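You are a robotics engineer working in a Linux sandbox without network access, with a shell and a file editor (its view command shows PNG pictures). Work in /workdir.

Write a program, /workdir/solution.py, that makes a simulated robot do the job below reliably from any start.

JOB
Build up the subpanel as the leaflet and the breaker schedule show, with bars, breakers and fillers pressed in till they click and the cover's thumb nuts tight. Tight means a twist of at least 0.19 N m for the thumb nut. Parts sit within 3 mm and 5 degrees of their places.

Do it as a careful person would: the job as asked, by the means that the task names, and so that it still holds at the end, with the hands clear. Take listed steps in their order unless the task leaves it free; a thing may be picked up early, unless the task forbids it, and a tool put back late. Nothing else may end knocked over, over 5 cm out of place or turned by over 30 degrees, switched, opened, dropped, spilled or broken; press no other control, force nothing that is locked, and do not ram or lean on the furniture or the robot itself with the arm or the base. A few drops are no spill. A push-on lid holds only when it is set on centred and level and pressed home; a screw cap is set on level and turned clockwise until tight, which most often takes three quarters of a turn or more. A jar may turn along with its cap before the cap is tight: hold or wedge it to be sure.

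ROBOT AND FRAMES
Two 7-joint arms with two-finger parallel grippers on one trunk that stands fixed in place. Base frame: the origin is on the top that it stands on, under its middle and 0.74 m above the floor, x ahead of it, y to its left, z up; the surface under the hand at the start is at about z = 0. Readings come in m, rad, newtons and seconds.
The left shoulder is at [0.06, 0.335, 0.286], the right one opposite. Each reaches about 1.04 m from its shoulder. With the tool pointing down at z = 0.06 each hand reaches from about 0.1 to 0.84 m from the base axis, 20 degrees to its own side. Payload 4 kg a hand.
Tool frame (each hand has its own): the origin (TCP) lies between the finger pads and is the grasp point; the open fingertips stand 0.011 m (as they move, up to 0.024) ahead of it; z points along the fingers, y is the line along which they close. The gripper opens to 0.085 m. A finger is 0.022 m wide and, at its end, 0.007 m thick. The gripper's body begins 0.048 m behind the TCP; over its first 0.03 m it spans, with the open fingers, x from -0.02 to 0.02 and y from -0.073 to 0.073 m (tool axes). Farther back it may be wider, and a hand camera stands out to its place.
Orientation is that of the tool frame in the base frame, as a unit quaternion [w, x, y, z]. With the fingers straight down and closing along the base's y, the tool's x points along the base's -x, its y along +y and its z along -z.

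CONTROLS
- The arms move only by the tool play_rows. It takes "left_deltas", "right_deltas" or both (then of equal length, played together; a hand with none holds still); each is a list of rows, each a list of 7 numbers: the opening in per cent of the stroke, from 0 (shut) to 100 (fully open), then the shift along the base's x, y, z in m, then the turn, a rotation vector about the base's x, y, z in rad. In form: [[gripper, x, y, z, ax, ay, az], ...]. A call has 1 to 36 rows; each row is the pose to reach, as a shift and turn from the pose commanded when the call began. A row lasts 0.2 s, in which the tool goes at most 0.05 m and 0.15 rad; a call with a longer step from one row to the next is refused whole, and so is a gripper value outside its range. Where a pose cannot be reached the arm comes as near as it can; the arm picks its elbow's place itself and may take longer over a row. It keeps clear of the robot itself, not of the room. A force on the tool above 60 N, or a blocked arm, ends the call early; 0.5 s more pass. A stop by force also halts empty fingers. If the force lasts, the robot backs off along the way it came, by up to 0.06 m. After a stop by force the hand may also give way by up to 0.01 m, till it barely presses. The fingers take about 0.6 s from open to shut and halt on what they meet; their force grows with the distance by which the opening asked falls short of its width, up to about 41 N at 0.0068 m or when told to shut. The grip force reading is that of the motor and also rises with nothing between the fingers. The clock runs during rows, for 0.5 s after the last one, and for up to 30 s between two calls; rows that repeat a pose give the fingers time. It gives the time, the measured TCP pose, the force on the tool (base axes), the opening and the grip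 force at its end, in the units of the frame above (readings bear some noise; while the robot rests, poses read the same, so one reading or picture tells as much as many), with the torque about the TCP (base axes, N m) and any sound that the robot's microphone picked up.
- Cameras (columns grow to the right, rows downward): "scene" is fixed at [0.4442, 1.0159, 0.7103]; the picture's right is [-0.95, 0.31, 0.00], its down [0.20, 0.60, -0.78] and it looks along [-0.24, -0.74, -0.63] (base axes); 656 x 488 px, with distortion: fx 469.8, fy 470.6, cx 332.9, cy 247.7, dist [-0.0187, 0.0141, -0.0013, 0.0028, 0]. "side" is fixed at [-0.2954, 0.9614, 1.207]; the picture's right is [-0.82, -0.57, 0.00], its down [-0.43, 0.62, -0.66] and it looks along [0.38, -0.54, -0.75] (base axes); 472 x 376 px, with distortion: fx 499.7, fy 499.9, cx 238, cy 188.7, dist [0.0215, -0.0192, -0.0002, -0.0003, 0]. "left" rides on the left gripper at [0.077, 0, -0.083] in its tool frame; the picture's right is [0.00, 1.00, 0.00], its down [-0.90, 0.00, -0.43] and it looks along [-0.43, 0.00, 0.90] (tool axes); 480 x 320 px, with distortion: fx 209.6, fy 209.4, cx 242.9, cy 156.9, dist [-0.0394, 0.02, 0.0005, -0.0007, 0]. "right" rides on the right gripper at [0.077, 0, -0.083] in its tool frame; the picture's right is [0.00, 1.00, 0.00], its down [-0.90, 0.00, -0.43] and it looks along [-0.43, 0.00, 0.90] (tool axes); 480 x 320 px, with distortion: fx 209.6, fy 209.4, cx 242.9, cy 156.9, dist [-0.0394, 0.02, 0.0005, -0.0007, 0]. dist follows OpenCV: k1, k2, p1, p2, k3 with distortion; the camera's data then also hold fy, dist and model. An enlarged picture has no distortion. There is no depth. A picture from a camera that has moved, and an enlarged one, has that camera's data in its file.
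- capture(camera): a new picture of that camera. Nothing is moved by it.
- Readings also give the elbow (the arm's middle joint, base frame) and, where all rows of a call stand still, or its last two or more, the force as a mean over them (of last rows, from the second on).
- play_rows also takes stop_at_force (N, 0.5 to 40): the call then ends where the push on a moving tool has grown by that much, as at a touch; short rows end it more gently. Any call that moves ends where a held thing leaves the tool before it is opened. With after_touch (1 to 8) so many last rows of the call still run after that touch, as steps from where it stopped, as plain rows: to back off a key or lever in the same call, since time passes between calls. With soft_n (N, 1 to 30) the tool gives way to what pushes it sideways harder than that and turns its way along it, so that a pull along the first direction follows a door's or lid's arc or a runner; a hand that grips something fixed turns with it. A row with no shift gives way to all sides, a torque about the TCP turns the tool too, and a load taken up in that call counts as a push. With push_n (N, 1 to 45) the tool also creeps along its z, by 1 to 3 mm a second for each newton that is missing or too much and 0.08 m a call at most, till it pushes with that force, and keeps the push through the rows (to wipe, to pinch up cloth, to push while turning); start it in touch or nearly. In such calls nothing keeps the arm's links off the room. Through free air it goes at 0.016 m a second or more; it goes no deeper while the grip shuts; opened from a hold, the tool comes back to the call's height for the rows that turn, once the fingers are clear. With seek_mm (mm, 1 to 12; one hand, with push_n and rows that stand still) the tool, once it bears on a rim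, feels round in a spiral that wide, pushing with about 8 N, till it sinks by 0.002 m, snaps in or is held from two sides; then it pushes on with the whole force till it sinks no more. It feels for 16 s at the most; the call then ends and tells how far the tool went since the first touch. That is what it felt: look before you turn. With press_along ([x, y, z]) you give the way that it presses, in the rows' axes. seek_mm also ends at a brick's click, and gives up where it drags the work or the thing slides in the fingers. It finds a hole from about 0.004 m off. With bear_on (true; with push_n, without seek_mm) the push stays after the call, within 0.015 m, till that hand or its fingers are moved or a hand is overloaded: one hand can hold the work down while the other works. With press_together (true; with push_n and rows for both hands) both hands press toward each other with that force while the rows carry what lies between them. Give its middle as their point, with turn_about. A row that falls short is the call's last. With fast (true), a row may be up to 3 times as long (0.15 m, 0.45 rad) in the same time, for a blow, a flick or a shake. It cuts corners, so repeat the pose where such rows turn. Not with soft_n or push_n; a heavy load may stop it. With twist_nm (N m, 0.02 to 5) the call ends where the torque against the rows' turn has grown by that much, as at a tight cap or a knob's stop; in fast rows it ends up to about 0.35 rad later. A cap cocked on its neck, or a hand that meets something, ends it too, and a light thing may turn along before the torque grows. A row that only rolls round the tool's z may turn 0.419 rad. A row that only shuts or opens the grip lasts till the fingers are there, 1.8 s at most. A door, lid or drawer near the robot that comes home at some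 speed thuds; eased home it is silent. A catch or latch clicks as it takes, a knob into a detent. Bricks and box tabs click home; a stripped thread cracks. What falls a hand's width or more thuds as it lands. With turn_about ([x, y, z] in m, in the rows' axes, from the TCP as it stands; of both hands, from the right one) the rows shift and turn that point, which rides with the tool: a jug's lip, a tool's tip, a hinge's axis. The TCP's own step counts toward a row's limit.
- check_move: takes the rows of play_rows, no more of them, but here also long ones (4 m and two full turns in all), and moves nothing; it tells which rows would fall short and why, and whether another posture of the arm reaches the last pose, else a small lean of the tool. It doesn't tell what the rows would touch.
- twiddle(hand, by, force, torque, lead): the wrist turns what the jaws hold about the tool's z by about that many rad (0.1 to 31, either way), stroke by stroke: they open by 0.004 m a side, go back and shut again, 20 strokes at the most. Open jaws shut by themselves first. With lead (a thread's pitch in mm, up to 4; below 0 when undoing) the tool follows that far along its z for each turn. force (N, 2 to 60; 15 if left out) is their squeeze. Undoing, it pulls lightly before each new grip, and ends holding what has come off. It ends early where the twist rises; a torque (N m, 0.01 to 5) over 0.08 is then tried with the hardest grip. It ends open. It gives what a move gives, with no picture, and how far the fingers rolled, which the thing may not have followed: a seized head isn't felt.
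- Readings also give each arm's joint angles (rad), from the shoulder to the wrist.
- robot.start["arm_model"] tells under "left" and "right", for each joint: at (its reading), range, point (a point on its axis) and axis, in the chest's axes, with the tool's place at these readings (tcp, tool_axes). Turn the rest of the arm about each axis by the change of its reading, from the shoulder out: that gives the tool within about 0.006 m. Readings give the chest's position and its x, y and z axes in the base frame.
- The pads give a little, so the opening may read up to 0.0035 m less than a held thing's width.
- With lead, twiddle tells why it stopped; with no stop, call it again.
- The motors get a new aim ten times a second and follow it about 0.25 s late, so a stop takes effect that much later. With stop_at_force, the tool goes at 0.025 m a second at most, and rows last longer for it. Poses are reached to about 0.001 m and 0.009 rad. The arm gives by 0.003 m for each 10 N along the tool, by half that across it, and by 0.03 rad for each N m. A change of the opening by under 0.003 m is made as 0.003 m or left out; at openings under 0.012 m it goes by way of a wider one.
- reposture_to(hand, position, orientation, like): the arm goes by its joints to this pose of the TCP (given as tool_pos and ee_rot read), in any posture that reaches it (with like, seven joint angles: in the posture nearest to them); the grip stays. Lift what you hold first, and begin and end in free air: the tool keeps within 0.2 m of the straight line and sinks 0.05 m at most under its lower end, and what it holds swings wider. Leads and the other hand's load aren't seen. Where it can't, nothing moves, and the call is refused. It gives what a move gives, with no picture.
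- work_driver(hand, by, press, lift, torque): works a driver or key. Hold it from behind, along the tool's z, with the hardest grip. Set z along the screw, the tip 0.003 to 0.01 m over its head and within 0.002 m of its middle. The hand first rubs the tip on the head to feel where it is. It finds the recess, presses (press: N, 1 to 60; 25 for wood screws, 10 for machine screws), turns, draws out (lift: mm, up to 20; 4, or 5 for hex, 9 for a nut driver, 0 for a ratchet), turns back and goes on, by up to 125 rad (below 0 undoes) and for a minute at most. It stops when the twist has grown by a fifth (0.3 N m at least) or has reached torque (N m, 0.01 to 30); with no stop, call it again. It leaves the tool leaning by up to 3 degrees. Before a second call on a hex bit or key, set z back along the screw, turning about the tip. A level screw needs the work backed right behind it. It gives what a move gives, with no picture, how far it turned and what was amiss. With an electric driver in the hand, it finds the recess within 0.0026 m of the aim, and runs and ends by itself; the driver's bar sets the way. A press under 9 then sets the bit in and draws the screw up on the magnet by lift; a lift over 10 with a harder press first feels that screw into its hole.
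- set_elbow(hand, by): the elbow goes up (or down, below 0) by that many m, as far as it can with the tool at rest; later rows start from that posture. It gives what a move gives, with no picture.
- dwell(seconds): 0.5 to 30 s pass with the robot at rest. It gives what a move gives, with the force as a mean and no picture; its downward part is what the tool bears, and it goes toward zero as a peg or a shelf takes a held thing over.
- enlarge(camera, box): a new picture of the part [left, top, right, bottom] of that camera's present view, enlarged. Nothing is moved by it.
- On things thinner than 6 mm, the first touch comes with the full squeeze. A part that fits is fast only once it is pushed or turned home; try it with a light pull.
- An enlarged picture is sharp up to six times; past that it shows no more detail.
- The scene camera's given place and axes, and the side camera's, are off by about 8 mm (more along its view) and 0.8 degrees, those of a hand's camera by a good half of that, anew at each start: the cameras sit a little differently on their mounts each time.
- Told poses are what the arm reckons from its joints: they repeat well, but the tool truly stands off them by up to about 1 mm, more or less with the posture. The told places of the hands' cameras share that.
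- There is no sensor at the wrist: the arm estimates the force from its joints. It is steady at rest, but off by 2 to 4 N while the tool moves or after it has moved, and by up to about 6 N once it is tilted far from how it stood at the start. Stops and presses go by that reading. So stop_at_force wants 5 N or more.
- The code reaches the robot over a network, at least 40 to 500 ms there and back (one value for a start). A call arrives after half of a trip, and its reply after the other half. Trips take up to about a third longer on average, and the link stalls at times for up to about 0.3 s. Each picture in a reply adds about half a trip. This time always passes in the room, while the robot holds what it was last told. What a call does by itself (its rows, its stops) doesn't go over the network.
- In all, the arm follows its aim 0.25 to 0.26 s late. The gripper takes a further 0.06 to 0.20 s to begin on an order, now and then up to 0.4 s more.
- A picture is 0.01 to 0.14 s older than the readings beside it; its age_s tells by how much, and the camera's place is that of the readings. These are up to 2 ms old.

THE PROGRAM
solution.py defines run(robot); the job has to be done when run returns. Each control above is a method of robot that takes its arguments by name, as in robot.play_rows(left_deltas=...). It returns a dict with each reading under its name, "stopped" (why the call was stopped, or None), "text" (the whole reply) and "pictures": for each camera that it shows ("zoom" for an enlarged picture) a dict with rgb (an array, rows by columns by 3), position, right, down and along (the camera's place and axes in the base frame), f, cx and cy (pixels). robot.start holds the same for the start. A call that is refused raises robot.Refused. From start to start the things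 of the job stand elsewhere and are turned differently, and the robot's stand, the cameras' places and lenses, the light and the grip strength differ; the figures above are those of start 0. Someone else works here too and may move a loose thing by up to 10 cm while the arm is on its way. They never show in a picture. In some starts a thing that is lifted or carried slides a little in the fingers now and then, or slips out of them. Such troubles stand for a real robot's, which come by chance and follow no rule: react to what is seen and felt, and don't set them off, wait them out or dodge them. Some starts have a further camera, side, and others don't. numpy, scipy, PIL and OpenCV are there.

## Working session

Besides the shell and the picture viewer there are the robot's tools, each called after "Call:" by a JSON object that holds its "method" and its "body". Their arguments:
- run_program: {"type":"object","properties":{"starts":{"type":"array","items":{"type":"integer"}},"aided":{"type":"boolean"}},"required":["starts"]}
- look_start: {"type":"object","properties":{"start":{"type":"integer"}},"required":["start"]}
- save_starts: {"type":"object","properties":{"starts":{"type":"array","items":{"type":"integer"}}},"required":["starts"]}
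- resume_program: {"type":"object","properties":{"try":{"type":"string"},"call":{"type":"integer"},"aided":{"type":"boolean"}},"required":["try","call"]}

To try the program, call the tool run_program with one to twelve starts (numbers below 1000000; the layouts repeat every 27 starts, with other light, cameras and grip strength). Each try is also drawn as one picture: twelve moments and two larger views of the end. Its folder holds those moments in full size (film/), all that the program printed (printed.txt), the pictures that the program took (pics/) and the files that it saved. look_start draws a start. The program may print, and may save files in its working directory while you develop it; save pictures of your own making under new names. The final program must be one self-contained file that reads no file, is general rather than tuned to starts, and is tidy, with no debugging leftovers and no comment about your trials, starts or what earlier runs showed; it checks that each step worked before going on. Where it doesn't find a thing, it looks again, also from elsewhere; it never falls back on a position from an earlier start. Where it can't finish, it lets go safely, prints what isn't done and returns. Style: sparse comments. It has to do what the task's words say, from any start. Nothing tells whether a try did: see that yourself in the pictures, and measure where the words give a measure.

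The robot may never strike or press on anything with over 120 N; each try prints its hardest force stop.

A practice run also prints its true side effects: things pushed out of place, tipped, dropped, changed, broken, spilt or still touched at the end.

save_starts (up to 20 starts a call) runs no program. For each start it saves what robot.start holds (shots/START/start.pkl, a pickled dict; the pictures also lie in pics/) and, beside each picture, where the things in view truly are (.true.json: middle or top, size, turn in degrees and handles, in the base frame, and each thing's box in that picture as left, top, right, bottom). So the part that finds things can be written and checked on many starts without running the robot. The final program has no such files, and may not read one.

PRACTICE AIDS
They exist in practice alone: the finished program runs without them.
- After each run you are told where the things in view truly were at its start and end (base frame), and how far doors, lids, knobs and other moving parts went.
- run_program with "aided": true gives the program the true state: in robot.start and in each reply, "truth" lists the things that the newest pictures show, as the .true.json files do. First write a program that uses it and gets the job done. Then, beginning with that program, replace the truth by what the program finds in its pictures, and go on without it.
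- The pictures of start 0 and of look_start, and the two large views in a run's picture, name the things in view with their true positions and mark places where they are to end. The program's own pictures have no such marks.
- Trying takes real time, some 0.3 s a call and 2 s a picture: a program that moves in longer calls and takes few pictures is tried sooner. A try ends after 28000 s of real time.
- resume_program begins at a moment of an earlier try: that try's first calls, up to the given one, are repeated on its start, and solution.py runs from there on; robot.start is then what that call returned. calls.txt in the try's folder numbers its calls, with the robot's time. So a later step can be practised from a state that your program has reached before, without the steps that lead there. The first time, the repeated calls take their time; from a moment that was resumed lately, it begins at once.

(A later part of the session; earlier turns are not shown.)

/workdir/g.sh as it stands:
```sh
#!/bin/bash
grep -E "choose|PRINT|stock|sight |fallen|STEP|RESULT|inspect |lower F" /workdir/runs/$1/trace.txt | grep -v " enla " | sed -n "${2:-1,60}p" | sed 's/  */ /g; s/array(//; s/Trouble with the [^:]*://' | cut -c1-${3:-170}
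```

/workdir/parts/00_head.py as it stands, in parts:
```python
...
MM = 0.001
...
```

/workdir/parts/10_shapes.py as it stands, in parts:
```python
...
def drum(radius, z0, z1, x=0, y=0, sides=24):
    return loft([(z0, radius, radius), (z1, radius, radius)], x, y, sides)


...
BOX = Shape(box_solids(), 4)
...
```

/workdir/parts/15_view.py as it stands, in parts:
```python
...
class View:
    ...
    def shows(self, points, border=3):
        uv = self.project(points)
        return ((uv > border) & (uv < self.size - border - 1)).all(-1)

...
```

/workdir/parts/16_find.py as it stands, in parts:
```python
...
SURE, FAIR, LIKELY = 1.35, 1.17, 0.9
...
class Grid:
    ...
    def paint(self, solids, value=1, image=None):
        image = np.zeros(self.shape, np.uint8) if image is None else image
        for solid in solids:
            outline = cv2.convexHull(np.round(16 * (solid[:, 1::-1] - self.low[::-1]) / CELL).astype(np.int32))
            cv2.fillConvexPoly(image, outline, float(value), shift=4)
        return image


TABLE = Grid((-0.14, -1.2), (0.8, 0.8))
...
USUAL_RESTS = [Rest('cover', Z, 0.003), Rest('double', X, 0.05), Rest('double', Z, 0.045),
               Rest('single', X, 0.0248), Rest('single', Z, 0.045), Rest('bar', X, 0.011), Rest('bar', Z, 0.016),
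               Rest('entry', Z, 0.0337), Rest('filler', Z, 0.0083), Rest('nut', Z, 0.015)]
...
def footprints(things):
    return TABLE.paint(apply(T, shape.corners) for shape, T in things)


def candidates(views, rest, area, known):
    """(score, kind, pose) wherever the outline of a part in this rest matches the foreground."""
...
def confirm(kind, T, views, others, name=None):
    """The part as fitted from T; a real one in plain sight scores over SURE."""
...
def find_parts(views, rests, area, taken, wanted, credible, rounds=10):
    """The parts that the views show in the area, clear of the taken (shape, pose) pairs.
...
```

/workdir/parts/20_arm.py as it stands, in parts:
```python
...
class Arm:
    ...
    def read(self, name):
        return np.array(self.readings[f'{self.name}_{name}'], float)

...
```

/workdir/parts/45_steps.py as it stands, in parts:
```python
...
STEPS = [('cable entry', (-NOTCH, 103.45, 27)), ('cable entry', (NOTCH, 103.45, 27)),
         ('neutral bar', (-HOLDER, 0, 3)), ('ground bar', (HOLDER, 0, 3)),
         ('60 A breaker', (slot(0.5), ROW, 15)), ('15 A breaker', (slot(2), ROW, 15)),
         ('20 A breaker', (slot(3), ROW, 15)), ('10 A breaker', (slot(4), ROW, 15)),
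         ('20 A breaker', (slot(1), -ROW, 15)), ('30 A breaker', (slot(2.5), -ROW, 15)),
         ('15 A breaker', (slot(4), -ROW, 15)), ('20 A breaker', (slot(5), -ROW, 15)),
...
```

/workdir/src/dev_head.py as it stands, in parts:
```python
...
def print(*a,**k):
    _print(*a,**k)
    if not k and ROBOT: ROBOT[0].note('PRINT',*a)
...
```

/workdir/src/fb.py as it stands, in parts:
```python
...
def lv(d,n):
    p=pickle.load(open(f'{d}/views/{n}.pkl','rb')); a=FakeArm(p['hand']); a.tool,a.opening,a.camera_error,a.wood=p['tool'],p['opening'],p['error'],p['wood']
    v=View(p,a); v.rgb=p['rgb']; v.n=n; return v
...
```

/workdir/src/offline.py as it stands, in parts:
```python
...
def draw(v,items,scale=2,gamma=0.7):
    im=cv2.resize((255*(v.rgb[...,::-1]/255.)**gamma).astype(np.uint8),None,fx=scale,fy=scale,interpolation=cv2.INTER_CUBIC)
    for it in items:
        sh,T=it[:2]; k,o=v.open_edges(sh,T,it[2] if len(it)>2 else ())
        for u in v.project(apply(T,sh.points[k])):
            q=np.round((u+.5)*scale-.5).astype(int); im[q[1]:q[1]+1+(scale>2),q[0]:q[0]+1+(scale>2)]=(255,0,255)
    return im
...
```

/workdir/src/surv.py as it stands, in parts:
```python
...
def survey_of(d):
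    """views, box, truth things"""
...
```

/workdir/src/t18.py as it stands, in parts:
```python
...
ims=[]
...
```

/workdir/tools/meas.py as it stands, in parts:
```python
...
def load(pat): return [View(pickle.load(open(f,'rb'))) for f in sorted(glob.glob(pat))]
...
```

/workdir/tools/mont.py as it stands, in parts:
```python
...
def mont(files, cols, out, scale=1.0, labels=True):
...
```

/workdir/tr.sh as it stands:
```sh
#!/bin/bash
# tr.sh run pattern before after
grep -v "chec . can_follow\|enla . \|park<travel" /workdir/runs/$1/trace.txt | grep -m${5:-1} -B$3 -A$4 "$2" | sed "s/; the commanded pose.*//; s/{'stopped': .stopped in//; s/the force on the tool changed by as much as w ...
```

```bash
cd /workdir; ./g.sh 027_start49 1,50; echo; ./g.sh 027_start70 8,70;  cat src/sv.py src/sf.py
```

```text
 STEP 0 cable entry
 choose ('cable entry', [ 0.2 , -0.34, 0.02]), 'set down', 'left')
 sight cable entry [-1.8 -1. 0.5 -0. 0. 0.6] score 1.83 true-est [ 1.1 -0.2 -0.1] z0.017 tilt 0 yaw 81.0
 choose ('cable entry', [ 0.13, -0.1 , 0.02]), 'seat', 'right')
 sight cable entry [ 0.7 0.7 -0.2 0.1 -0. 0.3] score 1.84 true-est [-1.2 -0.6 0.5] z0.017 tilt 0 yaw -48.0
 inspect True cable entry [ 0.7 -0.4 -0.1 -0.2 0. -0.4] support 0.77 | seat true-est [ 0. -0.6 0.9] z0.044 tilt 0 yaw 90.0
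 STEP 1 cable entry
 choose ('cable entry', [ 0.2 , -0.05, 0.02]), 'seat', 'right')
 sight cable entry [ 1.8 1.8 -0.2 -0. -0. -0.1] score 1.71 true-est [-0.8 -0.8 0.4] z0.017 tilt 0 yaw 0.0
 PRINT  the cable entry slipped out of the fingers
 stock missing {'cable entry': 1} []
 stock missing {'cable entry': 1} []
 fallen cable entry 10s not found
 stock missing {} [('ca', 401, 144, 7, 1.11)]
 choose ('cable entry', [0.4 , 0.14, 0.01]), 'set down', 'left')
 sight cable entry [0. 0. 0. 0. 0. 0.] the cable entry is not where it was true-est [ 94.5 -250.6 3.4] z0.01 tilt 90 yaw -155.0
 PRINT  the cable entry is not where it was
 stock missing {'cable entry': 1} []
 stock missing {'cable entry': 1} []
 fallen cable entry 12s not found
 fallen cable entry 10s not found
 stock missing {'cable entry': 1} []
 fallen cable entry 9s not found
 fallen cable entry 10s not found
 choose no cable entry is seen
 PRINT  no cable entry is seen
 stock missing {} [('ca', 320, 146, 19, 0.97)]
 choose ('cable entry', [0.32, 0.15, 0.02]), 'set down', 'left')
 sight cable entry [0. 0. 0. 0. 0. 0.] the cable entry is not where it was true-est [ 175. -253.3 -9. ] z0.01 tilt 90 yaw -155.0
 PRINT  the cable entry is not where it was
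 stock missing {'cable entry': 1} []
 stock missing {'cable entry': 1} []
 fallen cable entry 8s not found
 fallen cable entry 13s not found
 fallen cable entry 12s not found
 stock missing {} [('ca', 215, -386, 17, 1.07)]
 choose ('cable entry', [ 0.21, -0.39, 0.02]), 'set down', 'right')
 sight cable entry [0. 0. 0. 0. 0. 0.] the cable entry is not where it was true-est [209.1 55.8 27.1] z0.044 tilt 0 yaw 90.0
 PRINT  the cable entry is not where it was
 stock missing {'cable entry': 1} []
 stock missing {'cable entry': 1} []
 fallen cable entry 13s not found
 fallen cable entry 13s not found
 fallen cable entry 10s not found
 stock missing {'cable entry': 1} []
 fallen cable entry 13s not found
 choose no cable entry is seen
 PRINT  no cable entry is seen
 stock missing {'cable entry': 1} []
 fallen cable entry 8s not found

 choose ('cable entry', [ 0.18, -0.19, 0.02]), 'seat', 'right')
 sight cable entry [ 0.4 -0.2 -0.1 -0. 0. 0.1] score 1.82 true-est [-0.4 0.1 0.6] z0.017 tilt 0 yaw -108.0
 inspect True cable entry [-0.1 -0.1 -0.1 0.1 0.1 -0.2] support 0.72 | seat true-est [0.1 0. 0.8] z0.044 tilt 0 yaw 90.0
 STEP 2 neutral bar
 choose ('neutral bar', [ 0.11, -0.47, 0.01]), 'drag', 'right')
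 sight neutral bar [ 0.2 -0.2 -0.1 0. -0. -0.2] score 1.77 true-est [-0.2 0.4 0.4] z0.007 tilt 90 yaw -81.0
 choose ('neutral bar', [ 0.13, -0.45, 0.01]), 'set down', 'right')
 sight neutral bar [-1.9 -0.9 0.2 0. -0. 0.5] score 1.65 true-est [-0.6 0.1 0.2] z0.007 tilt 90 yaw -81.0
 choose ('neutral bar', [ 0.12, -0.72, 0.01]), 'pass', 'right')
 sight neutral bar [-0.2 0.2 -0.3 -0. -0.1 -0.2] score 1.65 true-est [-0.7 -0.2 0.3] z0.007 tilt 90 yaw -150.0
 choose ('neutral bar', [ 0.2 , -0.17, 0.01]), 'seat', 'right')
 sight neutral bar [ 1.7 -0.9 -0.2 -0. -0.1 -0.1] score 1.51 true-est [-0.6 -0.1 0.5] z0.012 tilt 0 yaw -90.0
 PRINT  the neutral bar slipped out of the fingers
 stock missing {} [('ne', 199, -153, 7, 1.77)]
 choose ('neutral bar', [ 0.2 , -0.15, 0.01]), 'pass', 'left')
 sight neutral bar [-1.6 0.7 0.2 -0. 0. -0. ] score 1.77 true-est [ 0.4 -0.2 -0.1] z0.007 tilt 90 yaw 101.0
 PRINT  the neutral bar slipped out of the fingers
 stock missing {'neutral bar': 1} []
 stock missing {'neutral bar': 1} []
 fallen neutral bar 13s [-94.78 -0.25 13.78] up [ 1. -0. 0.] support 0.51 true-est [-0.4 3.3 3. ] z0.016 tilt 0 yaw 90.0
 choose there is no way to take the neutral bar
 PRINT  there is no way to take the neutral bar
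 stock missing {'neutral bar': 1} []
 stock missing {'neutral bar': 1} []
 fallen neutral bar 12s [-101.7 -0.43 14.26] up [ 0.99 0.01 -0.16] support 0.50 true-est [-0.2 -3.7 2.5] z0.016 tilt 0 yaw 90.0
 choose there is no way to take the neutral bar
 PRINT  there is no way to take the neutral bar
 stock missing {'neutral bar': 1} []
 stock missing {'neutral bar': 1} []
 fallen neutral bar 12s [-90.6 -0.29 23.99] up [-0.97 -0. 0.23] support 0.46 true-est [-0.3 7.4 -7.2] z0.016 tilt 0 yaw 90.0
 choose there is no way to take the neutral bar
 PRINT  there is no way to take the neutral bar
 stock missing {'neutral bar': 1} []
 stock missing {'neutral bar': 1} []
 fallen neutral bar 13s not found
 fallen neutral bar 10s not found
 stock missing {'neutral bar': 1} []
 fallen neutral bar 8s not found
 choose no neutral bar is seen
 PRINT  no neutral bar is seen
 fallen neutral bar 14s [-98.63 -0.4 20.72] up [-0.15 0. 0.99] support 0.45 true-est [-0.2 -0.6 -3.9] z0.016 tilt 0 yaw 90.0
 choose there is no way to take the neutral bar
 PRINT  there is no way to take the neutral bar
 stock missing {'neutral bar': 1} []
 stock missing {'neutral bar': 1} []
 fallen neutral bar 14s [-94.96 -0.32 14.37] up [ 1. 0.01 -0. ] support 0.51 true-est [-0.3 3.1 2.4] z0.016 tilt 0 yaw 90.0
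 choose there is no way to take the neutral bar
 PRINT  there is no way to take the neutral bar
 PRINT Not done: neutral bar, ground bar
# sv.py run:call[:kind] ... draws the fit of that call, else the prior of the nearest known part
import sys; args=sys.argv[1:]; sys.argv=sys.argv[:1]
exec(open('/workdir/src/sf.py').read().split("if __name__")[0])
ims=[]
for a in args:
    d,n=a.split(':'); d=glob.glob('/workdir/runs/'+d.replace('s','_start'))[0]; n=int(n); v=lv(d,n)
    F=[f for f in pickle.load(open(d+'/fits.pkl','rb')) if f[0]==n]
    im=draw(v,[(BOX if k=='box' else SHAPES[k],T) for m,k,T,*_ in F],1); im=cv2.resize(im,(480,320),interpolation=cv2.INTER_AREA) if len(args)>4 else im
    cv2.putText(im,a,(5,20),0,0.6,(0,255,0),2); ims.append(im)
mont(ims,2 if len(ims)<5 else 3,'/workdir/v/a.png',1)
# show fits: sf.py rundir call [call...]
exec(open('/workdir/src/offline.py').read())
def lv(d,n):
    p=pickle.load(open(f'{d}/views/{n}.pkl','rb')); a=FakeArm(p['hand']); a.tool,a.opening,a.camera_error,a.wood=p['tool'],p['opening'],p['error'],p['wood']
    v=View(p,a); v.rgb=p['rgb']; return v
if __name__=='__main__':
    d=sys.argv[1]; F=pickle.load(open(d+'/fits.pkl','rb')); ims=[]
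    for n in map(int,sys.argv[2:]):
        v=lv(d,n); im=draw(v,[(BOX if k=='box' else SHAPES[k],T) for m,k,T,*_ in F if m==n],2 if len(sys.argv)<7 else 1)
        cv2.putText(im,str(n),(5,20),0,0.6,(0,255,0),2); ims.append(im)
    mont(ims,2 if len(ims)<5 else 3,'/workdir/v/a.png',0.7 if 1<len(ims)<5 else 1)
```

```bash
cd /workdir; ./tr.sh 027_start70 "neutral bar slipped" 14 1 2 | tail -17; ./tr.sh 027_start49 "entry slipped" 5 12; ./tr.sh 027_start73 "'drag'" 0 28; ls runs/027_start33/views | sort -n | head -30 | tr '\n' ' '; cat src/t17.py
```

```text
--
226 478s play l travel<reach<hand_over p[339.9 19.5 156.8] F[-1. -0. -1.] w24.0 
 load moved [ 1.1 0.5 -0.4 0. -0. -0. ] True true-est [ 0.2 -0.2 -0.2] z0.142 tilt 44 yaw 75.0
229 482s play r travel<hand_over<bring p[361.6 -78.6 219.6] F[-1. 0. 0.] w23.5 
231 484s play r hand_over<bring<install p[373.9 -44.1 180.3] F[-1. 1. -0.] w23.5 
232 487s play r feel<hand_over<bring p[376.7 -26.4 162.1] F[-1. 0. 3.] w23.5 
233 488s play r set_grip<close<hand_over p[376.6 -26.3 162.2] F[-2. 1. 2.] w7.9 
234 489s play l set_grip<let_go<hand_over p[340. 19.5 156.6] F[-1. -0. -1.] w30.0 
235 491s play l hand_over<bring<install p[354.7 74.7 212.9] F[-2. 0. -1.] w30.0 
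236 495s play l travel<park<hand_over p[123.1 684.7 300. ] F[-1. 0. 0.] w30.0 
237 499s play r travel<reach<lower p[ 343.7 -482.4 140. ] F[ 1. -0. 1.] w7.9 
 load moved [ 0.2 -0.3 -0.6 -0. 0.2 0.2] True true-est [ 0.3 0.4 -1.8] z0.11 tilt 3 yaw 90.0
 box moved [ 0. -0.3 -0.3 0. -0. 0.1] support 0.79
241 501s play r lower<seat<bring p[ 343.4 -482.1 139.2] F[ 0. -2. 0.] w7.9 
242 503s play r feel<lower<seat p[ 343.4 -482.9 105.6] F[-0. -1. 1.] w0.0 row 8 (right hand): the held thing left the tool
 lower the neutral bar slipped out of the fingers gap 63.6
 PRINT Trouble with the neutral bar: the neutral bar slipped out of the fingers
134 317s play r pick<bring<install p[198.7 -46.1 107.9] F[-1. 1. 2.] w22.0 
135 320s play r feel<pick<bring p[197.1 -46.7 38. ] F[1. 1. 2.] w22.0 
136 322s play r set_grip<close<pick p[197.2 -46.5 38.3] F[1. 1. 2.] w13.2 
137 323s play r rise<pick<bring p[197.4 -46.5 138.4] F[ 1. 0. -0.] w13.2 
138 325s play r travel<reach<lower p[ 375.2 -188. 137.5] F[-0. 0. 0.] w0.0 row 7 (right hand): the held thing left the tool
 lower the cable entry slipped out of the fingers gap 72.7
 PRINT Trouble with the cable entry: the cable entry slipped out of the fingers
139 331s play r travel<view_from<look p[ 296.8 -124.1 330.6] F[-0. 0. -0.] w0.0 
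140 333s play r set_grip<view_from<look p[ 297. -124.5 330.3] F[-0. 0. -0.] w84.8 
142 339s play r travel<view_from<look p[ 297. -127. 329.7] F[-1. 1. 1.] w84.8 
 stock missing {'cable entry': 1} []
144 346s play r travel<view_from<look p[ 296. -125.9 330.9] F[ 1. -0. 1.] w84.8 
146 351s play r travel<view_from<look p[ 297.7 -125.7 330.5] F[0. 1. 1.] w84.8 
 stock missing {'cable entry': 1} []
148 365s play r travel<view_from<search_box p[ 346.9 -359.6 287.4] F[1. 2. 1.] w84.8 
149 368s play r travel<view_from<search_box p[ 321.2 -408.8 276.8] F[-0. 1. 1.] w84.8 
151 376s play r travel<search<<lambda> p[ 398.2 -210.1 223.1] F[-0. -1. 1.] w84.8 
152 377s play r travel<search<<lambda> p[ 398.6 -193.7 220.2] F[1. 0. 0.] w84.8 
 choose ('ground bar', array([ 0.39, -0.64, 0.01]), 'drag', 'right')
189 424s play r travel<reach<drag p[ 398.5 -669. 136.9] F[ 3. -2. 2.] w0.0 
 sight ground bar [-1.1 -0.5 -0.4 -0.1 0. -1.3] score 1.54 true-est [ 0.4 -1.7 0.4] z0.007 tilt 90 yaw 6.0
192 426s play r drag<bring<install p[ 396.1 -669.5 107. ] F[ 0. -2. 1.] w0.0 
193 430s play r feel<drag<bring p[ 395.9 -668.9 40.5] F[ 2. -2. 2.] w0.0 
194 431s play r feel<drag<bring p[ 396.3 -669.6 37.9] F[-0. -1. 4.] w0.0 
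195 433s play r drag<bring<install p[ 427.2 -670.1 37.8] F[-0. -3. 11.] w0.0 
196 435s play r rise<drag<bring p[ 426.2 -668.7 133.1] F[ 2. -1. 1.] w0.0 
 choose ('ground bar', array([ 0.42, -0.64, 0.01]), 'pass', 'right')
197 439s play r travel<reach<pick p[ 426.3 -669.4 129. ] F[ 1. -1. -0.] w32.6 
 sight ground bar [ 0.9 -1.2 0.1 0. -0. 0.5] score 1.64 true-est [ 0.5 -1.6 0.3] z0.007 tilt 90 yaw 7.0
200 441s play r pick<bring<install p[ 428.3 -670.4 98.8] F[ 1. -2. 0.] w32.6 
201 444s play r feel<pick<bring p[ 427. -670.7 29.5] F[ 1. -2. 1.] w32.6 
202 446s play r set_grip<close<pick p[ 427. -670.8 29.8] F[ 2. -2. 1.] w24.1 
203 448s play r rise<pick<bring p[ 426.8 -670. 130.1] F[ 0. -2. 1.] w24.1 
204 451s play r travel<reach<hand_over p[324.5 -23.7 157.9] F[ 0. -3. -0.] w24.1 
205 452s play r travel<reach<hand_over p[325.3 -23.9 239.9] F[ 0. -3. -1.] w24.1 
206 456s repo r reposture<travel<reach p[325.4 -23. 240.8] F[ 1. -3. -1.] w24.1 
207 458s play r travel<reach<hand_over p[326.1 -24.1 157.5] F[ 1. -4. -0.] w24.1 
 load moved [ 0.5 -0.1 0.3 -0. -0. 0.3] True true-est [-0.3 -0.5 0.9] z0.142 tilt 46 yaw -105.0
210 463s play l travel<hand_over<bring p[298.4 80. 218. ] F[ 0. -1. -0.] w24.1 
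212 465s play l hand_over<bring<install p[288. 41.6 179.8] F[2. 1. 2.] w24.1 
213 467s play l feel<hand_over<bring p[283.5 24.1 162.3] F[ 1. -0. 1.] w24.1 
214 469s play l set_grip<close<hand_over p[283.6 23.9 162.2] F[1. 2. 1.] w8.2 
215 470s play r set_grip<let_go<hand_over p[325.1 -23.2 158.4] F[ 1. -3. 1.] w29.9 
216 472s play r hand_over<bring<install p[338.7 -82.6 210.9] F[ 1. -2. -0.] w29.9 
217 476s play r travel<park<hand_over p[ 122.7 -683.6 299.1] F[ 0. -1. 1.] w29.9 
218 480s play l travel<reach<set_down p[ 111.9 -123. 140.4] F[-1. 0. 0.] w8.2 
 load moved [-1.1 0.3 -0.2 0. 0.1 0. ] True true-est [ 0.2 0.7 -0.5] z0.111 tilt 0 yaw 150.0
5.pkl 7.pkl 9.pkl 11.pkl 13.pkl 15.pkl 17.pkl 19.pkl 28.pkl 30.pkl 32.pkl 34.pkl 36.pkl 41.pkl 43.pkl 45.pkl 47.pkl 49.pkl 51.pkl 53.pkl 55.pkl 57.pkl 59.pkl 61.pkl 67.pkl 69.pkl 71.pkl 76.pkl 78.pkl 80.pkl exec(open('/workdir/src/surv.py').read())
cv2.setNumThreads(1)
need=Counter(n for n,_ in STEPS); _c=confirm; log=[]
def confirm(kind,*a):
    p=_c(kind,*a); log.append((kind,p.score)); return p
for d in sys.argv[1:]:
    V,box,tr=survey_of(d); log.clear()
    t0=time.time(); P=find_parts(V,USUAL_RESTS,True,[(BOX,box)],need,lambda p:True); t0=time.time()-t0
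    fails=Counter(); worst=Counter()
    for k,s in log:
        if s>SURE: worst[k]=fails[k]
        else: fails[k]+=1
    print(d[-8:],'%.0fs'%t0,len(log),dict(+worst),'miss',dict(need-Counter(p.name for p in P)),[(p.kind,round(p.score,2)) for p in P if p.score<SURE],flush=True)
```

```bash
cd /workdir; ./tr.sh 027_start73 "fingers missed" 12 8; cat src/fb.py; cat src/surv.py; ls runs/027_start70/fallen*; cat > src/vw.py <<'E'
import sys; args=sys.argv[1:]; sys.argv=sys.argv[:1]
exec(open('/workdir/src/sf.py').read().split("if __name__")[0])
d=glob.glob('/workdir/runs/'+args[0].replace('s','_start'))[0]; ims=[]; fg=args[1]=='fg'
for n in map(int,args[1+fg:]):
    v=lv(d,n); im=draw(v,[],1); cv2.putText(im,str(n),(5,20),0,0.6,(0,255,0),2); ims.append(im)
    if fg: ims.append(cv2.cvtColor((v.foreground*255).astype(np.uint8),cv2.COLOR_GRAY2BGR))
mont(ims,2 if len(ims)<5 else 4 if fg else 3,'/workdir/v/a.png',1)
E
python3 src/vw.py 027s33 5 7 9 11 13 15 17 19 28 30 32 34
```

```text
223 487s play l feel<set_down<bring p[ 112.7 -122.4 41.1] F[-0. -0. 3.] w8.2 
224 488s play l set_grip<let_go<set_down p[ 112.6 -122.4 39.8] F[-0. -0. 2.] w13.9 
225 490s play l rise<set_down<bring p[ 112.3 -122.7 140.5] F[-1. 0. 0.] w13.9 
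 choose ('ground bar', array([ 0.1 , -0.14, 0.01]), 'seat', 'right')
228 502s repo l reposture<travel<park p[122.5 685.3 300.1] F[-1. -0. -0.] w13.9 
230 508s play r travel<reach<pick p[ 113.7 -119.5 143.4] F[ 1. -2. 0.] w16.7 
 sight ground bar [ 0.2 2.2 -0.1 0. -0. -0.2] score 1.54 true-est [ 0.8 -1.2 0.3] z0.012 tilt 0 yaw 150.0
233 510s play r pick<bring<install p[ 114.8 -117.6 113.6] F[ 0. -3. 0.] w16.7 
234 514s play r feel<pick<bring p[ 114.1 -117.3 43.8] F[ 2. -2. 1.] w16.7 
235 516s play r set_grip<close<pick p[ 114. -117.3 43.8] F[ 2. -2. 1.] w0.0 
236 517s play r set_grip<close<pick p[ 114. -117.3 43.7] F[ 2. -2. 1.] w16.7 
237 518s play r rise<pick<bring p[ 113.5 -117.4 144.3] F[ 2. -1. 0.] w16.7 
 PRINT Trouble with the ground bar: the fingers missed the ground bar
239 531s play l travel<view_from<look p[ 140.2 -118.3 326.9] F[ 0. -1. 1.] w13.9 
240 532s play l travel<view_from<look p[ 139.9 -117.9 326.8] F[ 0. -1. 1.] w13.9 
241 537s repo l reposture<travel<view_from p[ 140.4 -117.2 327.3] F[-0. 0. -0.] w13.9 
242 538s play l travel<view_from<look p[ 139.8 -118.1 327. ] F[-1. 0. 0.] w13.9 
243 539s play l set_grip<view_from<look p[ 139.9 -118.1 326.9] F[-1. 0. 0.] w85.3 
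245 545s play l travel<view_from<look p[179.4 -97.2 317.2] F[ 2. -1. 0.] w85.3 
 stock missing {} [('gr', 24, -136, 12, 1.45)]
 choose ('ground bar', array([ 0.02, -0.14, 0.01]), 'set down', 'left')
# fallen benchmark: fb.py files...
exec(open('/workdir/src/offline.py').read())
import os
cv2.setNumThreads(1)
def lv(d,n):
    p=pickle.load(open(f'{d}/views/{n}.pkl','rb')); a=FakeArm(p['hand']); a.tool,a.opening,a.camera_error,a.wood=p['tool'],p['opening'],p['error'],p['wood']
    v=View(p,a); v.rgb=p['rgb']; v.n=n; return v
def case(f):
    c=pickle.load(open(f,'rb')); d=os.path.dirname(f); tb=Table([]); tb.box=c['box']; tb.built=Shape.__new__(Shape); vars(tb.built).update(c['built']); upgrade(tb.built); tb.parts=[Part(*p) for p in c['parts']]
    V=[lv(d,n) for n in c['views']]; ref=lv(d,c['ref']) if c['ref'] else None
    inbox=ref is not None and np.abs(ref.tool-V[0].tool).max()<0.015
    tr=c['truth']; tr=tr['things'] if isinstance(tr,dict) else tr
    known=[p.centre for p in tb.parts]+[apply(tb.box,np.array(p)*MM+SHAPES[KINDS[n]].centre) for n,p in STEPS]
    tr=[t for t in tr or [] if KIND.get(t['name'])==KINDS[c['name']] and np.linalg.norm(np.array(known)-t['centre'],axis=1).min()>0.004]
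    return c,tb,V,ref if inbox else None,min(tr,key=lambda t:np.linalg.norm(t['centre']-c['place']),default=None)
def rerun(f):
    c,tb,V,ref,t=case(f); masks=[tb.unexplained(v) for v in V]; place=c['place']; margin=0.1; m=None
    if ref:
        m=changed=changes(ref,V[0])*V[0].silhouette([(BOX,tb.box)],15); masks[0]=cv2.dilate(cv2.morphologyEx(changed, cv2.MORPH_CLOSE, disc(15)), disc(8))
        density = cv2.GaussianBlur(V[0].on_plane(changed, 0.04, 0), (0, 0), 12); margin=0.05
        if density.max()>0: place = TABLE.point(*np.argwhere(density > 0.5 * density.max()).mean(0)) + 0.04 * Z
    t0=time.time(); p=find_fallen(c['name'],V,masks,tb,TABLE.paint([drum(margin+SHAPES[KINDS[c['name']]].radius,0,1,*place[:2])])*(1 if ref else 1-footprints([(BOX,tb.box)])))
    print(f.split('/')[-2][:3],f.split('_')[-1][:-4],c['name'],'%.0fs'%(time.time()-t0),'chg %.0f'%(m.sum() if ref else -1),*(['place err',((place-t['centre'])[:2]*1000).round()] if t else []),*((['err',((p.centre-t['centre'])*1000).round(1),'tilt %.0f/%d'%(np.degrees(np.arccos(p.pose[2,2])),t['tilt'])] if t else [(p.centre*1000).round()])+['sup %.2f'%p.score] if p else ['none']),flush=True)
    return c,V,p,m
if __name__=='__main__':
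    ims=[]
    for f in sorted(sys.argv[1:],key=lambda f:int(f.split('_')[-1][:-4])):
        c,V,p,m=rerun(f); it=[(p.shape,p.pose)] if p else []
        im=draw(V[0],it,1)
        if m is not None: m=(m>0.5).astype(np.uint8); im[cv2.dilate(m,disc(1))>m]=(0,255,0)
        ims+=[im]+[draw(v,it,1) for v in V[1:3]]
    mont(ims[-12:],3,'/workdir/v/a.png',0.8)
import sys; _a=sys.argv; sys.argv=sys.argv[:1]
exec(open('/workdir/src/t4.py').read().split("if __name__")[0]); sys.argv=_a
def survey_of(d):
    """views, box, truth things"""
    if os.path.exists(d+'/state_0.pkl'):
        c=cell_of(d); arms={a.name:a for a in c.arms}; fa={n:FakeArm(n) for n in arms}; V=[]
        for n in arms: fa[n].camera_error,fa[n].wood=arms[n].camera_error,arms[n].wood
        for l in open(d+'/trace.txt'):
            if 'enla' in l and 'look<survey<get_bearings' in l:
                p=pickle.load(open(f'{d}/views/{l.split()[0]}.pkl','rb')); a=fa[p['hand']]; a.tool,a.opening=p['tool'],p['opening']; v=View(p,a); v.rgb=p['rgb']; v.n=p['call']; V.append(v)
        tr=[]
        for x in pickle.load(open(d+'/log.pkl','rb')):
            if isinstance(x[2],dict) and x[2].get('truth') and x[2]['n']<=V[-1].n:
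                t=x[2]['truth']; t=t['things'] if isinstance(t,dict) else t
                tr+=[q for q in t if q['name'] in KIND and all(np.linalg.norm(np.subtract(q['centre'],o['centre']))>0.005 for o in tr)]
        return V,c.table.box,tr
    V,fa,st=load_run(d); return V,fa['right'].box,[]
def show(V,places,items=(),n=6):
    ims=[]
    for p in places:
        k=0
        for v in V:
            if v.shows(np.array([p]),10).all() and k<n:
                u=v.project(np.array(p)).astype(int); im=draw(v,items,2); fg=cv2.cvtColor(cv2.resize((v.foreground*255).astype(np.uint8),None,fx=2,fy=2),cv2.COLOR_GRAY2BGR); k+=1
                ims.append(np.vstack([cv2.getRectSubPix(q,(260,200),(float(2*u[0]),float(2*u[1]))) for q in (im,fg)]))
    mont(ims,6,'/workdir/v/a.png',1)
runs/027_start70/fallen_264.pkl
runs/027_start70/fallen_285.pkl
runs/027_start70/fallen_309.pkl
runs/027_start70/fallen_333.pkl
runs/027_start70/fallen_350.pkl
runs/027_start70/fallen_413.pkl
runs/027_start70/fallen_426.pkl
runs/027_start70/fallen_447.pkl
```

View /workdir/v/a.png

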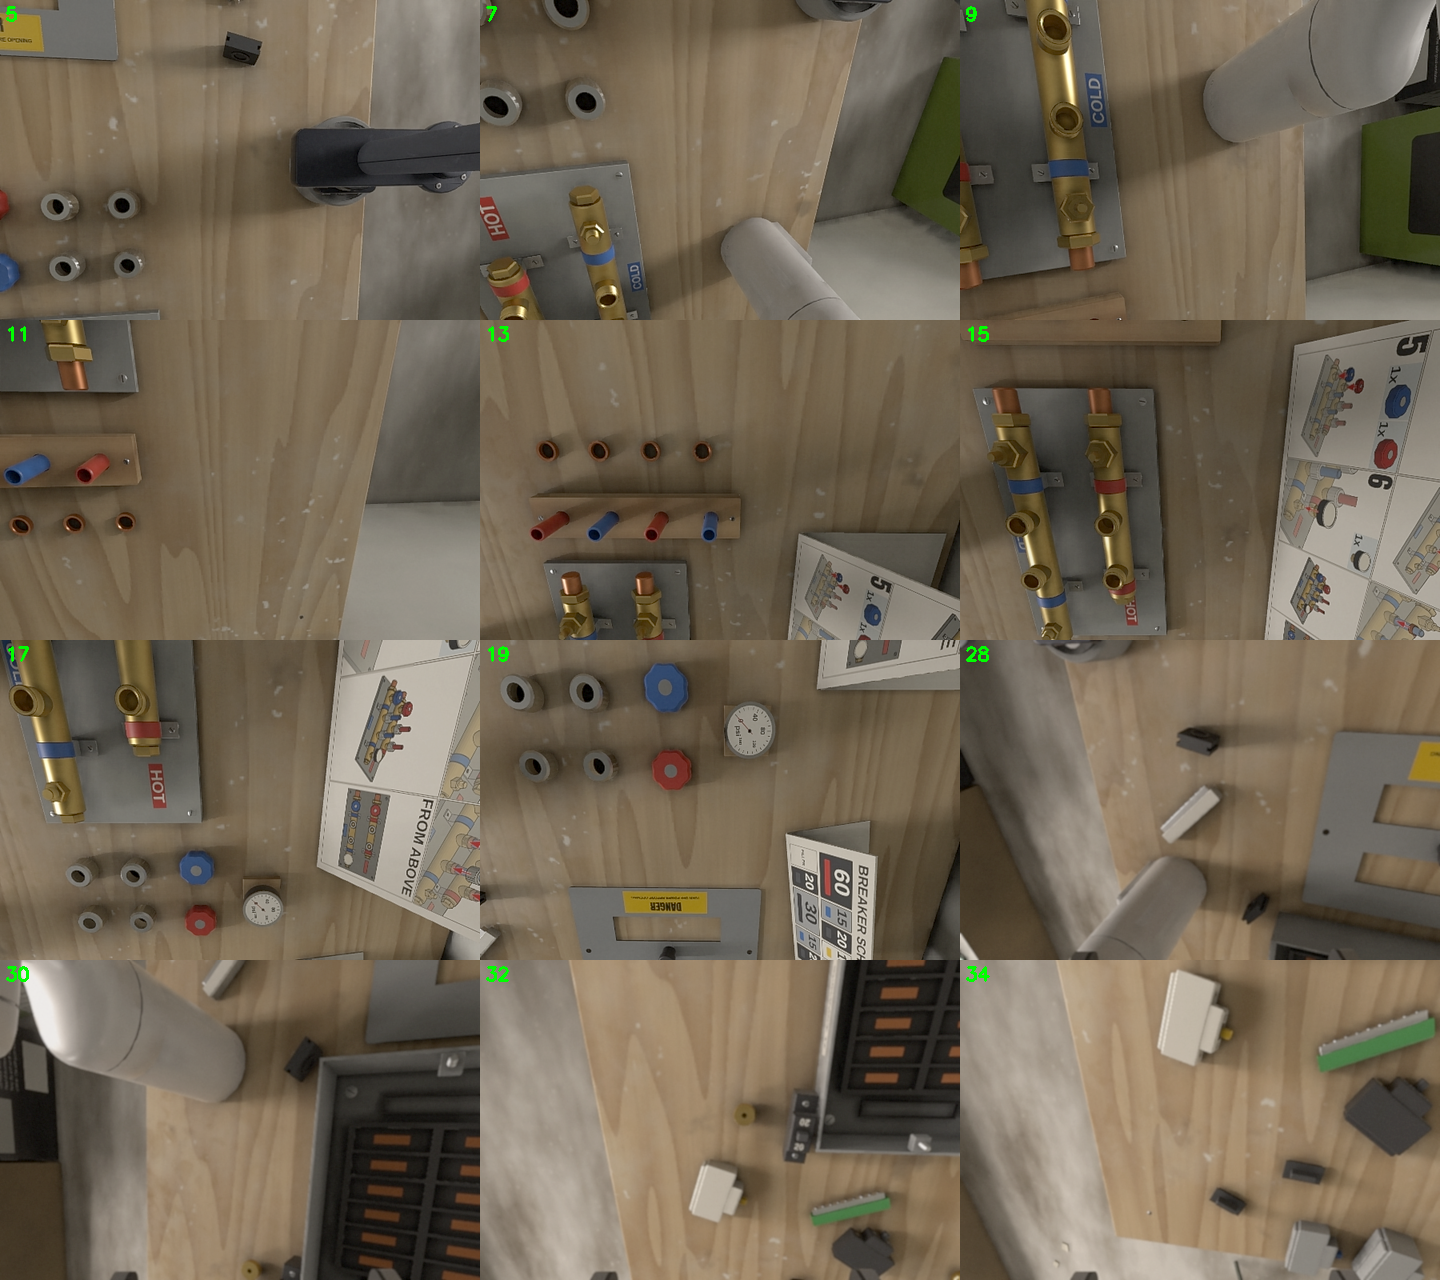

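```bash
cd /workdir; cat > src/t21.py <<'E'
exec(open('/workdir/src/surv.py').read())
cv2.setNumThreads(1)
need=Counter(n for n,_ in STEPS)
for d in sys.argv[1:]:
    V,box,tr=survey_of(d)
    t0=time.time(); P=find_parts(V,USUAL_RESTS,True,[(BOX,box)],need,lambda p:True); t0=time.time()-t0
    def err(p):
        e=[np.linalg.norm(p.centre-t['centre']) for t in tr if KIND[t['name']]==p.kind]; return min(e,default=0)
    print(d[5:],'%.0fs'%t0,'miss',dict(need-Counter(p.name for p in P)),[(p.name,*(p.centre*1000).round()[:2].tolist(),round(float(p.score),2),'ok' if err(p)<0.008 else 'BAD') for p in P if p.score<SURE or (err(p)>0.008 and p.kind!='nut')],flush=True)
E
L=$(for d in runs/019_* runs/02[0-7]_*; do [ -f $d/state_0.pkl ] && [ -f $d/log.pkl ] && echo $d; done); echo $L | wc -w; echo $L | tr ' ' '\n' > /tmp/L; (OMP_NUM_THREADS=1 timeout 570 python3 src/t21.py $(awk 'NR%2' /tmp/L | tac) > /tmp/a1.txt 2>&1 &  OMP_NUM_THREADS=1 timeout 570 python3 src/t21.py $(awk 'NR%2==0' /tmp/L| tac) > /tmp/a2.txt 2>&1; wait); cat /tmp/a1.txt /tmp/a2.txt
```

```text
40
Traceback (most recent call last):
  File "/workdir/src/t21.py", line 5, in <module>
    V,box,tr=survey_of(d)
             ~~~~~~~~~^^^
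  File "<string>", line 13, in survey_of
IndexError: list index out of range
Traceback (most recent call last):
  File "/workdir/src/t21.py", line 5, in <module>
    V,box,tr=survey_of(d)
             ~~~~~~~~~^^^
  File "<string>", line 13, in survey_of
IndexError: list index out of range
```

```bash
cd /workdir; grep -m3 enla runs/027_start33/trace.txt; sed -i "s/'look<survey<get_bearings' in l:/('look<survey<get_bearings' in l or 'view_from<look<survey' in l and int(l.split()[0])<62 or 'view_from<look<<listcomp>' in l and int(l.split()[0])<62):/" src/surv.py; grep -v "^runs/025" /tmp/L > /tmp/L2; (OMP_NUM_THREADS=1 timeout 570 python3 src/t21.py $(awk 'NR%2' /tmp/L2 | tac) > /tmp/a1.txt 2>&1 &  OMP_NUM_THREADS=1 timeout 570 python3 src/t21.py $(awk 'NR%2==0' /tmp/L2| tac) > /tmp/a2.txt 2>&1; wait); cat /tmp/a1.txt /tmp/a2.txt
```

```text
5 0s enla l view_from<look<survey 
7 0s enla l view_from<look<survey 
9 0s enla l view_from<look<survey 
027_start70 23s miss {} [('cable entry', 154.0, -352.0, 1.34, 'ok')]
027_start33 24s miss {'cable entry': 1} [('15 A breaker', 97.0, -203.0, 1.33, 'BAD'), ('neutral bar', 572.0, -181.0, 0.98, 'BAD')]
026_start35 18s miss {} []
023_start45 26s miss {} []
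023_start42 24s miss {} []
023_start36 37s miss {'15 A breaker': 1} [('30 A breaker', 436.0, -587.0, 1.29, 'BAD'), ('ground bar', 229.0, -575.0, 1.28, 'ok')]
023_start34 26s miss {} [('20 A breaker', 482.0, -76.0, 1.33, 'ok'), ('15 A breaker', 326.0, -327.0, 1.31, 'ok'), ('60 A breaker', 332.0, -211.0, 1.21, 'ok'), ('filler', 244.0, -209.0, 1.19, 'ok'), ('thumb nut', 85.0, -253.0, 1.34, 'ok'), ('10 A breaker', 321.0, -90.0, 1.16, 'ok'), ('30 A breaker', 443.0, -182.0, 1.15, 'ok')]
023_start31 21s miss {} []
023_start27 9s miss {} []
022_start25 10s miss {} [('neutral bar', 57.0, 466.0, 1.23, 'ok')]
021_start25 18s miss {} [('neutral bar', 56.0, 465.0, 1.18, 'ok')]
021_start23 21s miss {} []
021_start19 48s miss {} [('15 A breaker', 206.0, -1038.0, 1.27, 'ok')]
021_start1 18s miss {} [('15 A breaker', 94.0, -434.0, 1.32, 'ok'), ('ground bar', 104.0, -61.0, 1.28, 'ok')]
020_start20 27s miss {} [('20 A breaker', 67.0, -493.0, 1.31, 'ok'), ('neutral bar', 180.0, -80.0, 1.3, 'ok'), ('cable entry', 215.0, -332.0, 1.23, 'BAD')]
020_start18 30s miss {} [('neutral bar', 287.0, -89.0, 1.28, 'ok'), ('cable entry', 174.0, -360.0, 1.31, 'ok'), ('ground bar', 504.0, -553.0, 1.19, 'ok')]
020_start16 13s miss {} []
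020_start14 9s miss {} []
019_start2 11s miss {} []
019_start11 20s miss {} [('neutral bar', 83.0, -444.0, 1.25, 'ok')]
027_start73 38s miss {'15 A breaker': 1} [('ground bar', 394.0, -639.0, 1.34, 'ok'), ('15 A breaker', 440.0, -640.0, 1.32, 'ok')]
027_start49 13s miss {} []
026_start46 27s miss {'15 A breaker': 1} [('15 A breaker', 439.0, -643.0, 1.24, 'ok'), ('ground bar', 393.0, -642.0, 1.33, 'ok')]
023_start46 54s miss {} [('15 A breaker', 440.0, -643.0, 1.27, 'ok'), ('15 A breaker', 206.0, -1039.0, 1.18, 'ok')]
023_start43 22s miss {} [('cable entry', 186.0, -186.0, 1.32, 'ok'), ('filler', 295.0, -912.0, 1.31, 'ok'), ('15 A breaker', 338.0, -793.0, 1.23, 'ok'), ('20 A breaker', 216.0, -766.0, 1.23, 'ok')]
023_start40 32s miss {'15 A breaker': 2, '10 A breaker': 1, 'thumb nut': 1} [('30 A breaker', 579.0, -248.0, 1.34, 'BAD'), ('60 A breaker', 462.0, -72.0, 1.26, 'ok'), ('20 A breaker', 179.0, -169.0, 1.2, 'ok'), ('20 A breaker', 350.0, -51.0, 1.19, 'ok'), ('thumb nut', 448.0, -258.0, 1.23, 'ok'), ('filler', 568.0, 745.0, 1.17, 'BAD'), ('filler', 549.0, 299.0, 1.02, 'BAD'), ('20 A breaker', 363.0, -186.0, 0.96, 'ok')]
023_start35 12s miss {} []
023_start32 22s miss {} [('ground bar', 455.0, -822.0, 1.35, 'ok')]
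023_start30 16s miss {} [('60 A breaker', 238.0, -776.0, 1.23, 'ok'), ('15 A breaker', 442.0, -548.0, 1.26, 'ok')]
022_start28 10s miss {} [('cable entry', 172.0, 271.0, 1.33, 'ok'), ('10 A breaker', 254.0, -510.0, 1.32, 'ok'), ('15 A breaker', 94.0, -435.0, 1.18, 'ok')]
021_start26 8s miss {} []
021_start24 11s miss {} [('ground bar', 516.0, -261.0, 1.31, 'ok'), ('cable entry', 47.0, 216.0, 1.18, 'ok'), ('15 A breaker', 57.0, -219.0, 1.3, 'ok')]
021_start22 11s miss {} []
021_start18 18s miss {} [('15 A breaker', 117.0, -842.0, 1.32, 'ok'), ('neutral bar', 287.0, -89.0, 1.23, 'ok'), ('ground bar', 504.0, -553.0, 1.23, 'ok')]
020_start21 24s miss {'15 A breaker': 1} [('30 A breaker', 436.0, -588.0, 1.36, 'BAD')]
020_start19 26s miss {} [('15 A breaker', 206.0, -1039.0, 1.28, 'ok'), ('ground bar', 391.0, -641.0, 1.09, 'ok')]
020_start17 13s miss {} []
020_start15 22s miss {} []
019_start6 37s miss {} [('ground bar', 276.0, -709.0, 1.32, 'ok'), ('cable entry', 112.0, -123.0, 1.3, 'ok'), ('15 A breaker', 267.0, -969.0, 1.29, 'ok')]
019_start12 13s miss {} []
```

```bash
cd /workdir; cat > src/t22.py <<'E'
exec(open('/workdir/src/surv.py').read())
cv2.setNumThreads(1)
for a in sys.argv[1:]:
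    d,x,y=a.split(':'); d='runs/'+d.replace('s','_start'); p=np.array([float(x),float(y),10])*MM
    V,box,tr=survey_of(d); known=footprints([(BOX,box)]); area=TABLE.paint([drum(0.045,0,1,*p[:2])])>0
    print(a,'views',[v.n for v in V if v.shows(p[None]).all()],[(t['name'],t['centre'],t['tilt']) for t in tr if np.linalg.norm(t['centre']-p)<0.05])
    C=sorted([e+(i,) for i,r in enumerate(USUAL_RESTS) for e in candidates(V,r,area,known)],key=lambda e:-e[0]); out=[]
    for s,k,T,i in C[:30]:
        q=confirm(k,T,V,[(BOX,box)]); out.append(f"{k}{'XYZ'[int(np.abs(T[2,:3]).argmax())]} {s:.2f}>{q.score:.2f}")
    print('   ',len(C),' | '.join(out))
E
OMP_NUM_THREADS=1 timeout 570 python3 src/t22.py 027s33:97:-203 027s33:185:-337 027s33:267:-969 023s36:436:-587 020s21:436:-587 027s73:206:-1038 026s46:206:-1038 023s40:579:-248 020s20:215:-332
```

```text
027s33:97:-203 views [28] [('neutral bar', [0.088, -0.213, 0.007], 90)]
    40 singleZ 0.89>1.33 | barX 0.84>0.93 | barX 0.83>1.35 | fillerZ 0.81>1.19 | entryZ 0.80>0.00 | singleZ 0.79>0.94 | fillerZ 0.76>1.10 | entryZ 0.71>0.00 | nutZ 0.68>0.00 | entryZ 0.66>0.00 | entryZ 0.66>0.00 | barZ 0.64>0.00 | barX 0.63>0.00 | entryZ 0.63>0.00 | barX 0.63>0.00 | fillerZ 0.62>0.00 | singleZ 0.61>1.01 | barX 0.61>0.00 | nutZ 0.60>0.00 | entryZ 0.60>1.09 | fillerZ 0.59>0.00 | barX 0.58>0.00 | entryZ 0.58>0.00 | entryZ 0.57>0.00 | entryZ 0.57>0.00 | doubleZ 0.56>0.00 | fillerZ 0.55>0.00 | doubleZ 0.54>0.00 | barZ 0.54>0.00 | fillerZ 0.54>0.00Traceback (most recent call last):
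  File "/workdir/src/t22.py", line 5, in <module>
    V,box,tr=survey_of(d); known=footprints([(BOX,box)]); area=TABLE.paint([drum(0.045,0,1,*p[:2])])>0
             ~~~~~~~~~^^^
  File "<string>", line 6, in survey_of
  File "<string>", line 6, in cell_of
TypeError: 'list' object is not callable
```

```bash
cd /workdir; sed -i 's/    C=sorted/    CC=sorted/; s/in C\[:30\]/in CC[:12]/; s/len(C)/len(CC)/' src/t22.py; OMP_NUM_THREADS=1 timeout 570 python3 src/t22.py 027s33:185:-337 027s33:267:-969 023s36:436:-587 020s21:436:-587 027s73:206:-1038 026s46:206:-1038 023s40:579:-248 020s20:215:-332
```

```text
027s33:185:-337 views [28, 30, 47] [('cable entry', [0.185, -0.337, 0.017], 0)]
    32 nutZ 0.81>0.00 | entryZ 0.79>0.00 | entryZ 0.76>0.00 | entryZ 0.74>0.00 | barZ 0.69>0.00 | entryZ 0.67>0.00 | barX 0.65>0.00 | barZ 0.64>0.00 | barX 0.64>0.00 | entryZ 0.62>1.43 | nutZ 0.61>0.00 | singleZ 0.61>0.00
027s33:267:-969 views [34, 36, 41] [('single breaker', [0.266, -0.969, 0.012], 90)]
    37 singleX 0.80>1.13 | singleX 0.77>0.00 | doubleZ 0.74>0.00 | doubleX 0.71>0.00 | doubleX 0.70>0.00 | singleX 0.69>0.00 | singleX 0.68>0.00 | singleX 0.68>0.00 | singleX 0.68>0.00 | doubleX 0.64>0.00 | doubleX 0.63>0.00 | fillerZ 0.62>0.00
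023s36:436:-587 views [38] [('single breaker', [0.434, -0.588, 0.012], 90)]
    64 doubleX 0.96>1.29 | singleX 0.89>1.67 | doubleZ 0.82>0.00 | doubleX 0.82>0.00 | doubleX 0.79>0.00 | singleX 0.77>0.00 | doubleX 0.77>0.00 | singleX 0.76>0.00 | doubleX 0.76>0.00 | doubleX 0.76>0.00 | doubleZ 0.75>0.00 | doubleZ 0.75>0.00
020s21:436:-587 views [45] [('single breaker', [0.437, -0.583, 0.012], 90)]
    59 doubleX 0.97>1.36 | singleX 0.92>1.63 | doubleZ 0.81>0.90 | doubleX 0.81>0.00 | doubleX 0.79>0.00 | doubleX 0.77>0.00 | doubleX 0.77>0.00 | singleX 0.76>0.00 | singleX 0.76>0.00 | doubleX 0.74>0.00 | singleX 0.74>0.00 | doubleZ 0.73>0.00
027s73:206:-1038 views [33] [('single breaker', [0.206, -1.038, 0.012], 90)]
    41 doubleZ 0.66>0.00 | singleX 0.66>0.00 | doubleX 0.64>0.00 | fillerZ 0.63>0.00 | doubleX 0.63>0.00 | entryZ 0.62>0.00 | entryZ 0.62>0.00 | doubleX 0.61>0.00 | singleZ 0.61>0.00 | singleX 0.60>0.00 | singleX 0.60>1.21 | singleX 0.60>0.00
026s46:206:-1038 views [36, 41] [('single breaker', [0.206, -1.038, 0.012], 90)]
    40 entryZ 0.71>0.00 | doubleZ 0.67>0.91 | singleX 0.66>0.92 | entryZ 0.64>0.00 | fillerZ 0.63>0.00 | doubleX 0.63>0.00 | doubleX 0.62>0.00 | entryZ 0.61>0.00 | singleX 0.60>0.00 | singleX 0.60>1.15 | doubleX 0.60>0.00 | singleX 0.59>0.00
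023s40:579:-248 views [28, 30] [('single breaker', [0.58, -0.245, 0.012], 90)]
    110 doubleX 0.97>1.34 | singleX 0.94>0.00 | doubleZ 0.90>0.00 | doubleX 0.86>0.00 | singleX 0.85>0.00 | doubleX 0.84>1.09 | doubleX 0.83>0.00 | singleX 0.82>0.00 | singleX 0.82>0.00 | singleX 0.78>0.00 | doubleX 0.78>0.00 | doubleX 0.78>0.00
020s20:215:-332 views [25, 27, 40] []
    206 barZ 1.00>0.00 | barZ 0.99>0.00 | barZ 0.99>0.00 | barZ 0.99>0.00 | barZ 0.97>0.00 | entryZ 0.84>1.17 | entryZ 0.84>1.23 | entryZ 0.84>1.15 | barZ 0.82>0.00 | entryZ 0.81>1.17 | barX 0.80>0.00 | barX 0.80>0.00
```

```bash
cd /workdir; OMP_NUM_THREADS=1 python3 src/fb.py runs/027_start70/fallen_264.pkl runs/027_start70/fallen_285.pkl; python3 - <<'E'
import pickle
for n in (264,285):
    c=pickle.load(open(f'/workdir/runs/027_start70/fallen_{n}.pkl','rb')); print(c['views'],c['ref'])
E
cp v/a.png v/b.png; python3 src/vw.py 027s70 $(python3 -c "
import pickle
c=pickle.load(open('/workdir/runs/027_start70/fallen_264.pkl','rb')); print(*c['views'])")
```

```text
027 264 neutral bar 13s chg 4363 [ 320. -485.   13.] sup 0.51
027 285 neutral bar 12s chg 4551 [ 320. -478.   13.] sup 0.50
[253, 256, 258, 260, 262, 264] 146
[274, 277, 279, 281, 283, 285] 146
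```

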